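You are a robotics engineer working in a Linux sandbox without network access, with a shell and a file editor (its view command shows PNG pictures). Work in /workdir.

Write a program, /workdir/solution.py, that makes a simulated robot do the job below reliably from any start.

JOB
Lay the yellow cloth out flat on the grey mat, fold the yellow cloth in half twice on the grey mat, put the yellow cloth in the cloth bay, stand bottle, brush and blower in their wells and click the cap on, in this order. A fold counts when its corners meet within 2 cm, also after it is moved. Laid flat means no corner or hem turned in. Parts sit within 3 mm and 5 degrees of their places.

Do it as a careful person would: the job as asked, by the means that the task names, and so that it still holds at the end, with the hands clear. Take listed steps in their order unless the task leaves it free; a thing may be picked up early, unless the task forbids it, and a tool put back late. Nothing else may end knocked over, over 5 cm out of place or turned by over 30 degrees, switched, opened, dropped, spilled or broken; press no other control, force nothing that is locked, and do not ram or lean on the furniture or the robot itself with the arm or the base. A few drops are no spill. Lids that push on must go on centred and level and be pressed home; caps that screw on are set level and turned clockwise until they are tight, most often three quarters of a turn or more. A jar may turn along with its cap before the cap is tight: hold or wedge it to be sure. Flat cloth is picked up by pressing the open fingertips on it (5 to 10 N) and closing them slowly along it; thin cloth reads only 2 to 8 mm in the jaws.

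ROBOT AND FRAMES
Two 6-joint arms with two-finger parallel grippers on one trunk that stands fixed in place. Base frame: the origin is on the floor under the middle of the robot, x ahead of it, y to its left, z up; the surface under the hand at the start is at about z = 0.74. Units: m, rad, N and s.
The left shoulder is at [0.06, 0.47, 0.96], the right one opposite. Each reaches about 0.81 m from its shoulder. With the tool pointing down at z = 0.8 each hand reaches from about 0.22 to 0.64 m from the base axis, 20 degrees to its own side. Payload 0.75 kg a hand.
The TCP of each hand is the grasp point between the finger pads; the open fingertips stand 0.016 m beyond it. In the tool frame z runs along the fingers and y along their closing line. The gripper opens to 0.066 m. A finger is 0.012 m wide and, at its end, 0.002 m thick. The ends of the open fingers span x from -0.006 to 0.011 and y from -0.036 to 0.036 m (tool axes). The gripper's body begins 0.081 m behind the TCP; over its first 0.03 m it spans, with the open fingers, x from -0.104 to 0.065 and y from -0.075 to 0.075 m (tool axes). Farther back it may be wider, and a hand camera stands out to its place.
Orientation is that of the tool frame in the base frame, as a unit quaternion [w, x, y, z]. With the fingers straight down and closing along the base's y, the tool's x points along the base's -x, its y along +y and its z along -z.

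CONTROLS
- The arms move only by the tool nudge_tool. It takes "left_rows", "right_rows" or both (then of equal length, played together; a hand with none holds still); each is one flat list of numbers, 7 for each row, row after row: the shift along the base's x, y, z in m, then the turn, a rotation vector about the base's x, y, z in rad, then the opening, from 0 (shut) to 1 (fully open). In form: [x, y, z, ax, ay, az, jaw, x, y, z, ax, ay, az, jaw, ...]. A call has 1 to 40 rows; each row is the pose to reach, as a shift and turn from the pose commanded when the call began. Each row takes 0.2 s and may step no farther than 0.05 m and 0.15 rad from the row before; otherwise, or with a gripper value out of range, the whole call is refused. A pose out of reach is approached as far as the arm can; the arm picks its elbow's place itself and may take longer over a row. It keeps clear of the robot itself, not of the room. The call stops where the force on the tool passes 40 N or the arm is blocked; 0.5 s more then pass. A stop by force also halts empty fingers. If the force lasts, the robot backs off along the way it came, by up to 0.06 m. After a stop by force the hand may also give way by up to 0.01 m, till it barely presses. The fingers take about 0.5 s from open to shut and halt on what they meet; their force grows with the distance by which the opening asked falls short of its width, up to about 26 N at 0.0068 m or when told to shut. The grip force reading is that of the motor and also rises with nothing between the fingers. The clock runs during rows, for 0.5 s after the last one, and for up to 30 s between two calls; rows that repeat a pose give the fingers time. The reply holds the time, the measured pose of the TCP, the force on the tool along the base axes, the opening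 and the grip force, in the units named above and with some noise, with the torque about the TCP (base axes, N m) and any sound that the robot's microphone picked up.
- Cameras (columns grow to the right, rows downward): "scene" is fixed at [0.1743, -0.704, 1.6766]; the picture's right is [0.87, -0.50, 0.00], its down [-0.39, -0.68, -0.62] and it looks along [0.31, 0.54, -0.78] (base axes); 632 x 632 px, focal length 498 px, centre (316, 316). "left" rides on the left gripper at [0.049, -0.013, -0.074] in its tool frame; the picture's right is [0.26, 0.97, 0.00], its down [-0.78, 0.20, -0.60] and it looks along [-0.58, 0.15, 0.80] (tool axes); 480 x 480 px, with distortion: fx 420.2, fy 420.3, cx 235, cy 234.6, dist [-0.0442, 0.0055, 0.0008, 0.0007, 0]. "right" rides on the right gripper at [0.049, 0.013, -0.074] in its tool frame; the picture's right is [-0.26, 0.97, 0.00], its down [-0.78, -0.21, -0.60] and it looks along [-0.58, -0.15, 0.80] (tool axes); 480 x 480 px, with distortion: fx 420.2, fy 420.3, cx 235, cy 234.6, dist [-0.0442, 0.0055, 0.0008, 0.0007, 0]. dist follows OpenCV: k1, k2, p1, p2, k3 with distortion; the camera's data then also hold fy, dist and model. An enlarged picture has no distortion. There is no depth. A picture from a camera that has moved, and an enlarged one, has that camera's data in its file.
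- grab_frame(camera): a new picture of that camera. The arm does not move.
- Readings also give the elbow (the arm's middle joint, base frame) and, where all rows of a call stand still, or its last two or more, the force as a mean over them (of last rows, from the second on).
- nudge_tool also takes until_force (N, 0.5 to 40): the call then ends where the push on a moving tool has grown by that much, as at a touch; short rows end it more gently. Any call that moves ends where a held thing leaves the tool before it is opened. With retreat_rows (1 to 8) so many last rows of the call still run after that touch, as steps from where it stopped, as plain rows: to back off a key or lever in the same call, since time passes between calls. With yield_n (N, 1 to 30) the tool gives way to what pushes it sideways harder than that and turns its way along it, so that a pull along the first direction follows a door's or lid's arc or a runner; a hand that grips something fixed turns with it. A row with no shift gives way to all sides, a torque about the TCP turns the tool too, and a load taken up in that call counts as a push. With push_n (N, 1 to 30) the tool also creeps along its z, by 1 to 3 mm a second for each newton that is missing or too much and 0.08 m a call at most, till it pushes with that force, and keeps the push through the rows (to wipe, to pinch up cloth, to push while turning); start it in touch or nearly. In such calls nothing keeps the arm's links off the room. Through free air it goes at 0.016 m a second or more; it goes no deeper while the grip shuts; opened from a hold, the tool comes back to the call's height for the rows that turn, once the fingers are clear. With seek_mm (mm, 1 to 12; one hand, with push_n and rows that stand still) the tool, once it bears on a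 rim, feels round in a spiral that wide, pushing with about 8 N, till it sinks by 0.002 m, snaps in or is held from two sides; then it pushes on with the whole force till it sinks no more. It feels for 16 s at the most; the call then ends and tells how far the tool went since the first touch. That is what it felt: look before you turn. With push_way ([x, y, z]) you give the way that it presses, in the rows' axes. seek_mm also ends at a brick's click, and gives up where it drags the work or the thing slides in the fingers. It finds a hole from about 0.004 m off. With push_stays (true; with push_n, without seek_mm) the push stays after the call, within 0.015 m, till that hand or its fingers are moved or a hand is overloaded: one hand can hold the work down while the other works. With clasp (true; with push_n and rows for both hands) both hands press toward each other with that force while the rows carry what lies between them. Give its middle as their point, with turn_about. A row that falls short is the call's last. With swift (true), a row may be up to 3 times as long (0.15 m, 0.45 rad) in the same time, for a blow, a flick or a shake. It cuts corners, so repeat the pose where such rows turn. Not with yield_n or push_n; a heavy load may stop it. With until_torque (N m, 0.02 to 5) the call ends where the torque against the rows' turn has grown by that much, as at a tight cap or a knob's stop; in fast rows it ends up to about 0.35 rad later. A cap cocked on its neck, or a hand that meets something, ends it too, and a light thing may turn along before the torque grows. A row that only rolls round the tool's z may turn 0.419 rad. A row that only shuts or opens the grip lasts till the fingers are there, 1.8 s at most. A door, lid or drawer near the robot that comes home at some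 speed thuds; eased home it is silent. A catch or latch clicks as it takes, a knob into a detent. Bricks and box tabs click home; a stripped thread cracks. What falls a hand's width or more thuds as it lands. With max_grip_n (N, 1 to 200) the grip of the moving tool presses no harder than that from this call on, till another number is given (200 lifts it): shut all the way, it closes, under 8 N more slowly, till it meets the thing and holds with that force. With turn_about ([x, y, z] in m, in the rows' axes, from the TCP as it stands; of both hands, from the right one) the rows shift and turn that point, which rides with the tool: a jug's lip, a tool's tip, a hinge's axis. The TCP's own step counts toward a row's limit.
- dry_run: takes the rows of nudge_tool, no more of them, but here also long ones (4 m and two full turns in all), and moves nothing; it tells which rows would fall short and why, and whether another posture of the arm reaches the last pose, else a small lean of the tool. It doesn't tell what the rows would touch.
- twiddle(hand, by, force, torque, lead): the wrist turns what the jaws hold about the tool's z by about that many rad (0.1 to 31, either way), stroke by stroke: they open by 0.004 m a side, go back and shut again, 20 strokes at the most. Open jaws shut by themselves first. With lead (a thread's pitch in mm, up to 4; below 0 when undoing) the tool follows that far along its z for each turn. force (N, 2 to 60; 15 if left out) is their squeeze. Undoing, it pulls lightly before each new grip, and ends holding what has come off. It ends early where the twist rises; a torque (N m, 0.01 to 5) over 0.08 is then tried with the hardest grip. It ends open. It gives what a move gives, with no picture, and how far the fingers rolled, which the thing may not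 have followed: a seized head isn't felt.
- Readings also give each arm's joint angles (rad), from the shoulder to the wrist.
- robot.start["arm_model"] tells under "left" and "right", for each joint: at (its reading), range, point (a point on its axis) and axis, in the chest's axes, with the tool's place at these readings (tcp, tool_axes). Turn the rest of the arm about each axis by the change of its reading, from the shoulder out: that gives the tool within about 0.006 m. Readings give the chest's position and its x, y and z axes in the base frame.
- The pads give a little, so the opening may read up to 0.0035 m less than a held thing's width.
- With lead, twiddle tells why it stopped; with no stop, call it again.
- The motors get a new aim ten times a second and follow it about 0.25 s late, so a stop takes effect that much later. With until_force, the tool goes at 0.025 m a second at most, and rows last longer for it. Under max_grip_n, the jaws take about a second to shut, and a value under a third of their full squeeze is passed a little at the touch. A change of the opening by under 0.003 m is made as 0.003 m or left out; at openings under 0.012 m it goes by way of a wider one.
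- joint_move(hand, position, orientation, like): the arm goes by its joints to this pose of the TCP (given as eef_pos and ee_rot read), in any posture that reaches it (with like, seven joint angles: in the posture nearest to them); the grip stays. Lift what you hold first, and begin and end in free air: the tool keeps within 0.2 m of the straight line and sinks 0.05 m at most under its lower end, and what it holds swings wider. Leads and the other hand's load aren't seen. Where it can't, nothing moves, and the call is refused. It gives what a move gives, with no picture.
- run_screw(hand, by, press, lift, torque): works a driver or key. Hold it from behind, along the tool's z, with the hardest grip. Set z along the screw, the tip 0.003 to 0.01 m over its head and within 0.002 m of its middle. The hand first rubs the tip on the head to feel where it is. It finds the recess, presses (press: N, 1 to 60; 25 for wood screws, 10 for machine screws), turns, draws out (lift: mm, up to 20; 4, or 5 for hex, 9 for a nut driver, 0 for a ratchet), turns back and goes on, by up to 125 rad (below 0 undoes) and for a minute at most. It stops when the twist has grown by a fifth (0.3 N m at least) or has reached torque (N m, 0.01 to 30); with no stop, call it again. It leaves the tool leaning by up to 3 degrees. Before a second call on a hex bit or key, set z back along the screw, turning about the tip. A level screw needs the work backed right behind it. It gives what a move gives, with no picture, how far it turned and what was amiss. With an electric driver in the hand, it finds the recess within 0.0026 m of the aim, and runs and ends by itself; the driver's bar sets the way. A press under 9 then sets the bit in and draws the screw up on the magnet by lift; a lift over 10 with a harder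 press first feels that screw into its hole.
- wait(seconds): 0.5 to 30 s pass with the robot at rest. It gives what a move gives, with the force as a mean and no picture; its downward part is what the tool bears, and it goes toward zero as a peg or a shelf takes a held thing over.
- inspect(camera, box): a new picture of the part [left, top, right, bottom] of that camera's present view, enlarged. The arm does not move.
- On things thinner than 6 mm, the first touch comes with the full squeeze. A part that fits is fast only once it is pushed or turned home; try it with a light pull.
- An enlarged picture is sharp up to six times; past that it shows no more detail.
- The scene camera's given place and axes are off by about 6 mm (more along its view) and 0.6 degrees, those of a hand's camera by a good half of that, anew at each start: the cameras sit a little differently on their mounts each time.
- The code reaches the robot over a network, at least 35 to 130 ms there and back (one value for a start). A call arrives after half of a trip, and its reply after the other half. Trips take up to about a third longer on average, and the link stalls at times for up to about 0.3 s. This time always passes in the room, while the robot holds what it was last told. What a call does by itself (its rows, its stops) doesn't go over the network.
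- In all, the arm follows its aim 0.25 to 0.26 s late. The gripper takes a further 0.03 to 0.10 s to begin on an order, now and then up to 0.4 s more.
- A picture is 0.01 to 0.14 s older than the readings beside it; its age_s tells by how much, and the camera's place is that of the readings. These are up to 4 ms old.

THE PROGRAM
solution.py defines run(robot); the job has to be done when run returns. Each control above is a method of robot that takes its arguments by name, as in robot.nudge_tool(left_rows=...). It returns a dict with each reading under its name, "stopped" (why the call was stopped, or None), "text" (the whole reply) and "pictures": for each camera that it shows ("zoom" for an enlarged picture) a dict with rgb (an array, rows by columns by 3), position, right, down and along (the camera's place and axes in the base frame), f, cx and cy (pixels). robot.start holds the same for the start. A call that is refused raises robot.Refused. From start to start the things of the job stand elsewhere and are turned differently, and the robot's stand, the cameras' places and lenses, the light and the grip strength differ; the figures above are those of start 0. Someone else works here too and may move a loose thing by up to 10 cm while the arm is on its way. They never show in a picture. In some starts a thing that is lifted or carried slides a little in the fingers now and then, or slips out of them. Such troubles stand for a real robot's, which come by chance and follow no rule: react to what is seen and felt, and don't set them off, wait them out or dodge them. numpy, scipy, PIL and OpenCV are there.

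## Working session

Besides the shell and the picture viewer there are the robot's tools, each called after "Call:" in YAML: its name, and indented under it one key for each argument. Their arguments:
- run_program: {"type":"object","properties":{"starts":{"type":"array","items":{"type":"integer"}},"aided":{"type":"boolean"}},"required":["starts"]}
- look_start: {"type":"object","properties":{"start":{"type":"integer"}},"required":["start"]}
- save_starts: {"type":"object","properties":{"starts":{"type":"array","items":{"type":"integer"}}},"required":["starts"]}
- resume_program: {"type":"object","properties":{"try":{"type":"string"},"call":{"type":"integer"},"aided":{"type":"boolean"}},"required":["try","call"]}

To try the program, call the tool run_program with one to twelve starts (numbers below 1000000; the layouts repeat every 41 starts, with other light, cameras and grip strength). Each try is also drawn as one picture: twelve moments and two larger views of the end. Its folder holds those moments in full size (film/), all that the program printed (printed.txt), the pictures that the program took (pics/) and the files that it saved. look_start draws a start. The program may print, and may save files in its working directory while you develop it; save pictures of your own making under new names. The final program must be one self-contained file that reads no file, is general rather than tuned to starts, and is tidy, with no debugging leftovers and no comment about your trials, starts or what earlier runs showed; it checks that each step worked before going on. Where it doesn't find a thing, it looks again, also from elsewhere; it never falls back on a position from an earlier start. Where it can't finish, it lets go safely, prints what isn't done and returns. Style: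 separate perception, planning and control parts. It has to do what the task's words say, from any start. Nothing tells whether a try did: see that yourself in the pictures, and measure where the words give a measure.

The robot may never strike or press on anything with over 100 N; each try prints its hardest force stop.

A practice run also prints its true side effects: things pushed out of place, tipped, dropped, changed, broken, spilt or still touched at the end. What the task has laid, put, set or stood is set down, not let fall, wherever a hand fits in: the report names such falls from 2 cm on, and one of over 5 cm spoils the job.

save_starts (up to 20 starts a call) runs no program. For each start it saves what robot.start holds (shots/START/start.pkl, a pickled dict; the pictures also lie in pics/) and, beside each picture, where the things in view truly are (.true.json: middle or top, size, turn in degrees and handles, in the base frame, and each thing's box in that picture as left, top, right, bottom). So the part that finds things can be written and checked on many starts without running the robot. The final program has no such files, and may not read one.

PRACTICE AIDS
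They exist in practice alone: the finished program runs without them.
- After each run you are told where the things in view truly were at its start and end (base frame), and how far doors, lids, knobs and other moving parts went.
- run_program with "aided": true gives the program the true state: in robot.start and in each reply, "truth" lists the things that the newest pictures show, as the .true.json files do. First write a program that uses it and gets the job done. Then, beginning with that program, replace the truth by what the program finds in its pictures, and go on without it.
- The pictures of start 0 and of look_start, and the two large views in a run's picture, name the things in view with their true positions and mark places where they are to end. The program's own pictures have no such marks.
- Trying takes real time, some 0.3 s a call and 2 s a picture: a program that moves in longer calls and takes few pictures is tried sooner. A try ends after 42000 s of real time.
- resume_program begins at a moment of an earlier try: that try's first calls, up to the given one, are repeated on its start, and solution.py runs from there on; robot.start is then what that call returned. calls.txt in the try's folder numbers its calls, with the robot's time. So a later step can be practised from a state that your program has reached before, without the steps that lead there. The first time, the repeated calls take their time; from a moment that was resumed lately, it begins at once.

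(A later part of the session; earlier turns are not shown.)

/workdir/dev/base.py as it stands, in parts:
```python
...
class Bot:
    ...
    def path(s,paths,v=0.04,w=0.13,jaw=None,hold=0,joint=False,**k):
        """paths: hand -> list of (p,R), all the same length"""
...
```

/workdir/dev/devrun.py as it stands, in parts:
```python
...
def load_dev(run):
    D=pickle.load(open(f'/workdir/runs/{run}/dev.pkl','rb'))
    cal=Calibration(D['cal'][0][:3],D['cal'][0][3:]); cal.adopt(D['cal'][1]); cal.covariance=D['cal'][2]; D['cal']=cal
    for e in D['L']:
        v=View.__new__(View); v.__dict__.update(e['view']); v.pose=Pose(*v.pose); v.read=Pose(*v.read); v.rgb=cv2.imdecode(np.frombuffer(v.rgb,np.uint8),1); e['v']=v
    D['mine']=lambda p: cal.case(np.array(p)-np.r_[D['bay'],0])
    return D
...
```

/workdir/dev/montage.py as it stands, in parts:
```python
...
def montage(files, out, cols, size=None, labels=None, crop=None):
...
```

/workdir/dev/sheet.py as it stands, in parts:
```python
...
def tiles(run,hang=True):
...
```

View /tmp/a.png

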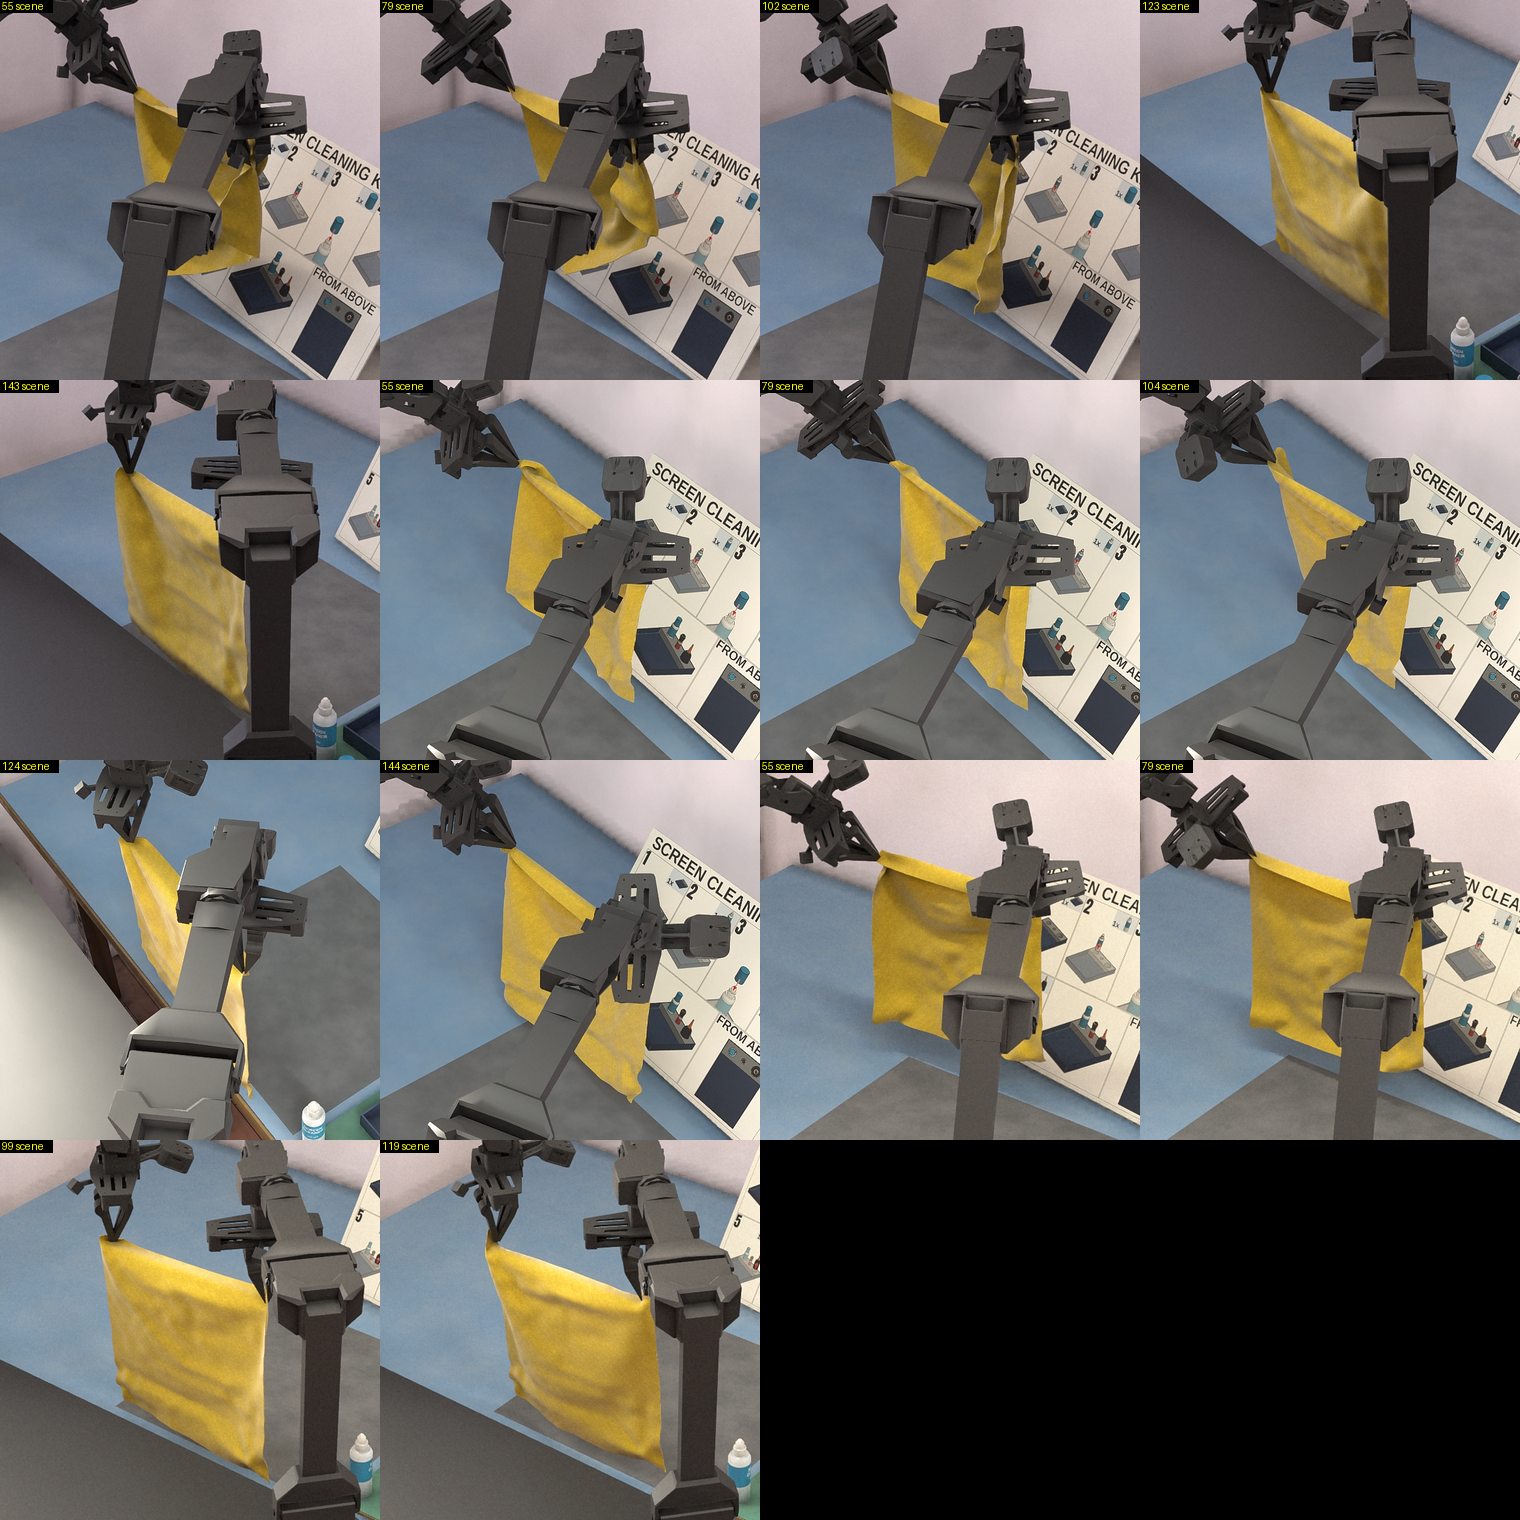

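View /tmp/b.png

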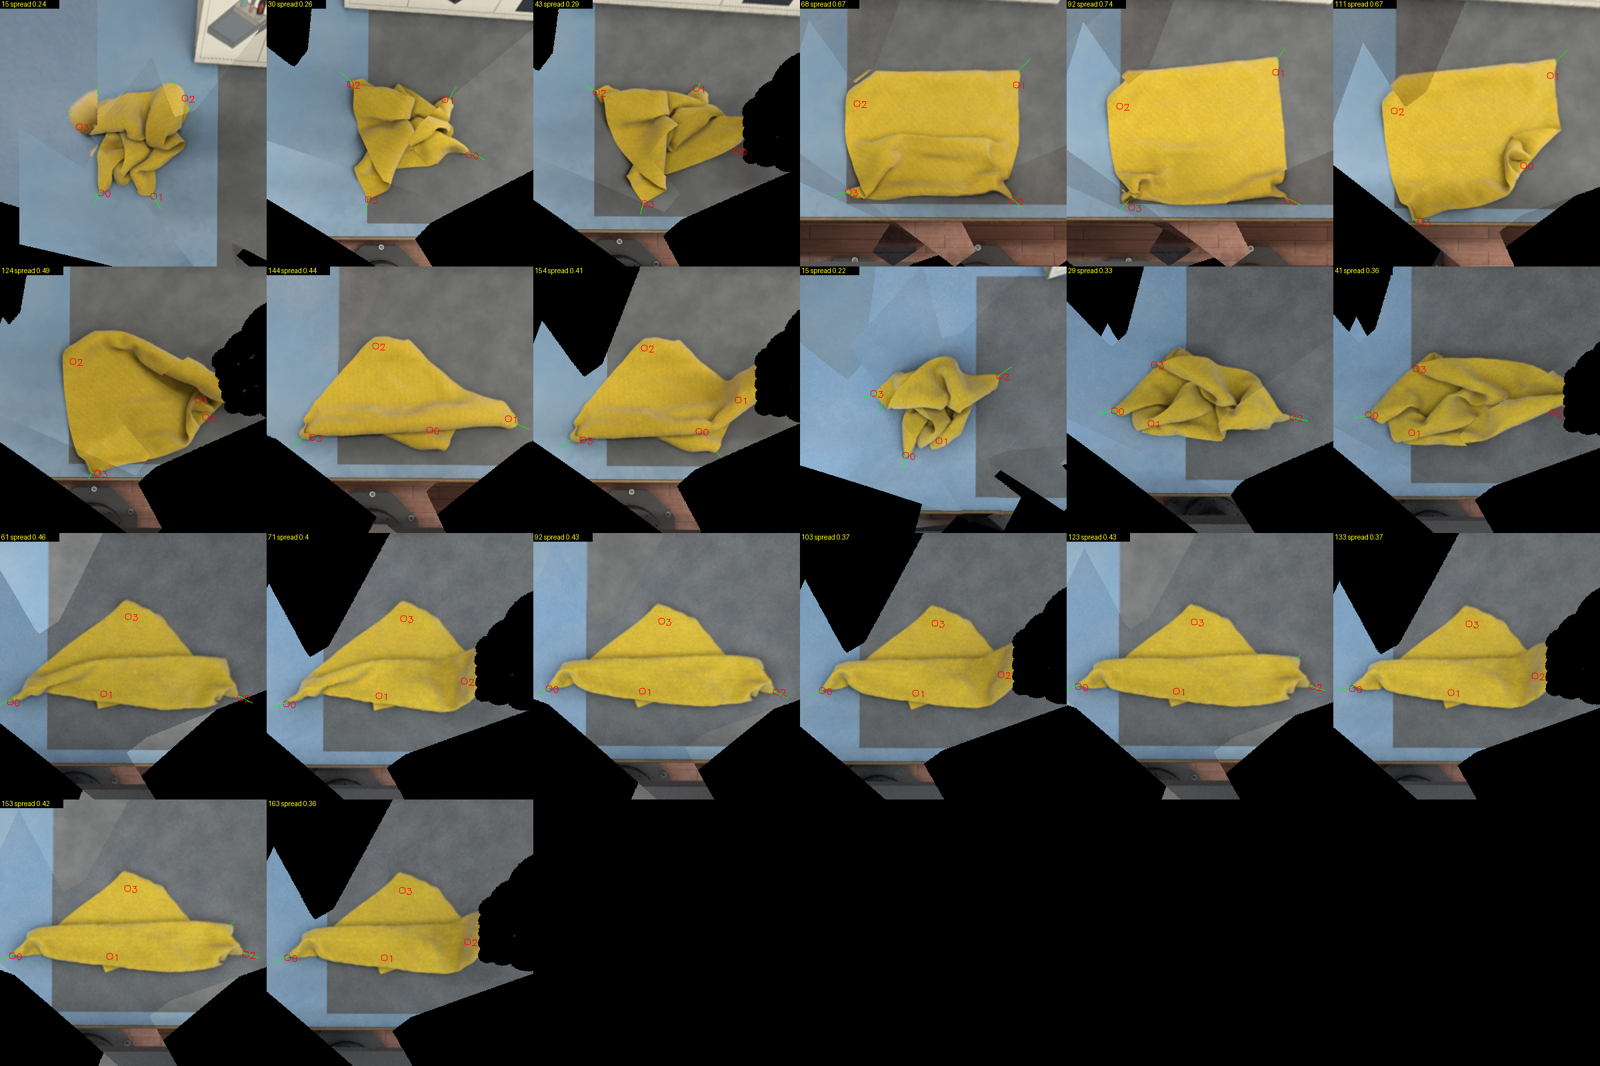

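```bash
cd /workdir; for s in 3 10; do echo == $s; grep -h "hang\|released\|stretched" runs/019_start$s/log.txt | sed 's/np.float64//g' | cut -c1-230 | head -12; done; sed -n 74,90p runs/019_start7/calls.txt | cut -c1-300; python - <<'E'
import sys; sys.path.insert(0,'dev')
from sheet import *
D=load_dev('019_start3'); T=[]
for e in D['L']:
    if e['n'] in range(62,70) or e['n'] in range(88,93): T.append((e['v'].rgb,f"{e['n']} {e['v'].camera}"))
T=T[:3]+[t for t in tiles('019_start3') if 'scene' in t[1]][:2]+T[-1:]
montage([t[0] for t in T],'/tmp/a.png',3,480,[t[1] for t in T])
E
```

```text
== 3
[26 41] released ([[418, -54, 747], [518, -11, 750], [546, 159, 745], [338, 127, 741]], 0.26)
[56 96] stretched 273 {'r': (0, 23, [410, -158, 840], 0.002), 'l': (3, 14, [405, 114, 817], 0.0084)}
[58 102] hang {'r': (0, 22, [650, -152, 1062], 0.002), 'l': (3, 17, [652, 110, 1083], 0.0081)} ([[632, -165, 1056], [656, -163, 822], [626, 135, 843], [642, 124, 1085]], 0.13)
[62 117] released ([[300, -172, 741], [508, -177, 741], [475, 109, 741], [315, 126, 746]], 0.67)
[80 152] stretched 285 {'l': (3, 13, [403, 92, 818], 0.005), 'r': (0, 14, [409, -192, 835], 0.0031)}
[82 158] hang {'l': (3, 13, [656, 118, 1082], 0.0025), 'r': (0, 13, [649, -158, 1061], 0.0028)} ([[641, -168, 1061], [640, -133, 792], [629, 166, 837], [645, 112, 1079]], 0.14)
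[86 168] released ([[300, -173, 741], [532, -152, 741], [470, 130, 741], [288, 107, 748]], 0.74)
[108 208] released ([[371, -103, 768], [533, -152, 741], [470, 130, 741], [271, 81, 765]], 0.67)
[138 270] stretched 354 {'r': (1, 1, [411, -169, 840], 0.0045), 'l': (3, 11, [404, 184, 821], 0.0042)}
[141 280] released ([[357, -37, 741], [377, -178, 741], [508, 60, 741], [343, 174, 760]], 0.44)
[167 327] stretched 356 {'r': (1, 10, [408, -196, 841], 0.0022), 'l': (3, 15, [401, 159, 821], 0.0039)}
[170 332] released ([[402, -48, 741], [396, -197, 743], [484, 48, 741], [369, 167, 751]], 0.36)
== 10
[25 43] released ([[343, -49, 757], [341, 106, 741], [561, 135, 741], [334, 243, 741]], 0.4)
[52 100] stretched 250 {'r': (0, 30, [363, -172, 840], 0.0034), 'l': (3, 23, [358, 78, 820], 0.003)}
[54 106] hang {'r': (0, 31, [602, -139, 1059], 0.0034), 'l': (3, 23, [604, 103, 1083], 0.0027)} ([[578, -158, 1054], [559, -108, 950], [598, 41, 805], [588, 117, 1085]], 0.16)
[58 114] released ([[242, -161, 757], [322, -112, 741], [464, 52, 741], [257, 118, 751]], 0.51)
[76 145] stretched 255 {'l': (3, 13, [359, 76, 830], 0.0015), 'r': (0, 36, [361, -178, 844], 0.0038)}
[78 150] hang {'l': (3, 15, [604, 104, 1083], 0.0015), 'r': (0, 37, [603, -143, 1061], 0.0038)} ([[587, -173, 1047], [605, -98, 977], [608, -2, 823], [594, 107, 1093]], 0.16)
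[82 163] released ([[244, -179, 741], [314, -108, 741], [438, 13, 741], [272, 107, 751]], 0.48)
[99 194] stretched 260 {'l': (3, 5, [357, 76, 826], 0.0019), 'r': (0, 22, [361, -184, 835], 0.0027)}
[101 200] hang {'l': (3, 4, [603, 106, 1069], 0.0019), 'r': (0, 22, [605, -145, 1056], 0.0027)} ([[599, -163, 1043], [533, -147, 845], [602, 96, 788], [603, 109, 1072]], 0.13)
[105 213] released ([[267, -174, 741], [418, -182, 741], [505, 92, 741], [250, 112, 741]], 0.71)
[122 238] hang {'l': (2, 6, [243, 60, 1053], 0.0019), 'r': (1, 10, [241, -222, 1052], 0.0023)} ([[240, -253, 804], [244, -228, 1045], [241, 66, 1051], [238, 50, 792]], 0.14)
[126 251] released ([[364, -251, 741], [567, -222, 741], [572, 72, 741], [352, 47, 746]], 0.78)
74 126.8 s nudge_tool
75 126.8 s grab_frame
76 128.8 s nudge_tool
77 128.9 s grab_frame
78 132.5 s nudge_tool
79 132.5 s grab_frame
80 134.0 s nudge_tool
81 135.0 s nudge_tool
82 136.0 s nudge_tool
83 137.1 s nudge_tool
84 138.2 s nudge_tool
85 140.2 s nudge_tool
86 142.6 s nudge_tool
87 145.1 s nudge_tool
88 147.7 s nudge_tool
89 150.2 s nudge_tool
90 152.8 s nudge_tool
```

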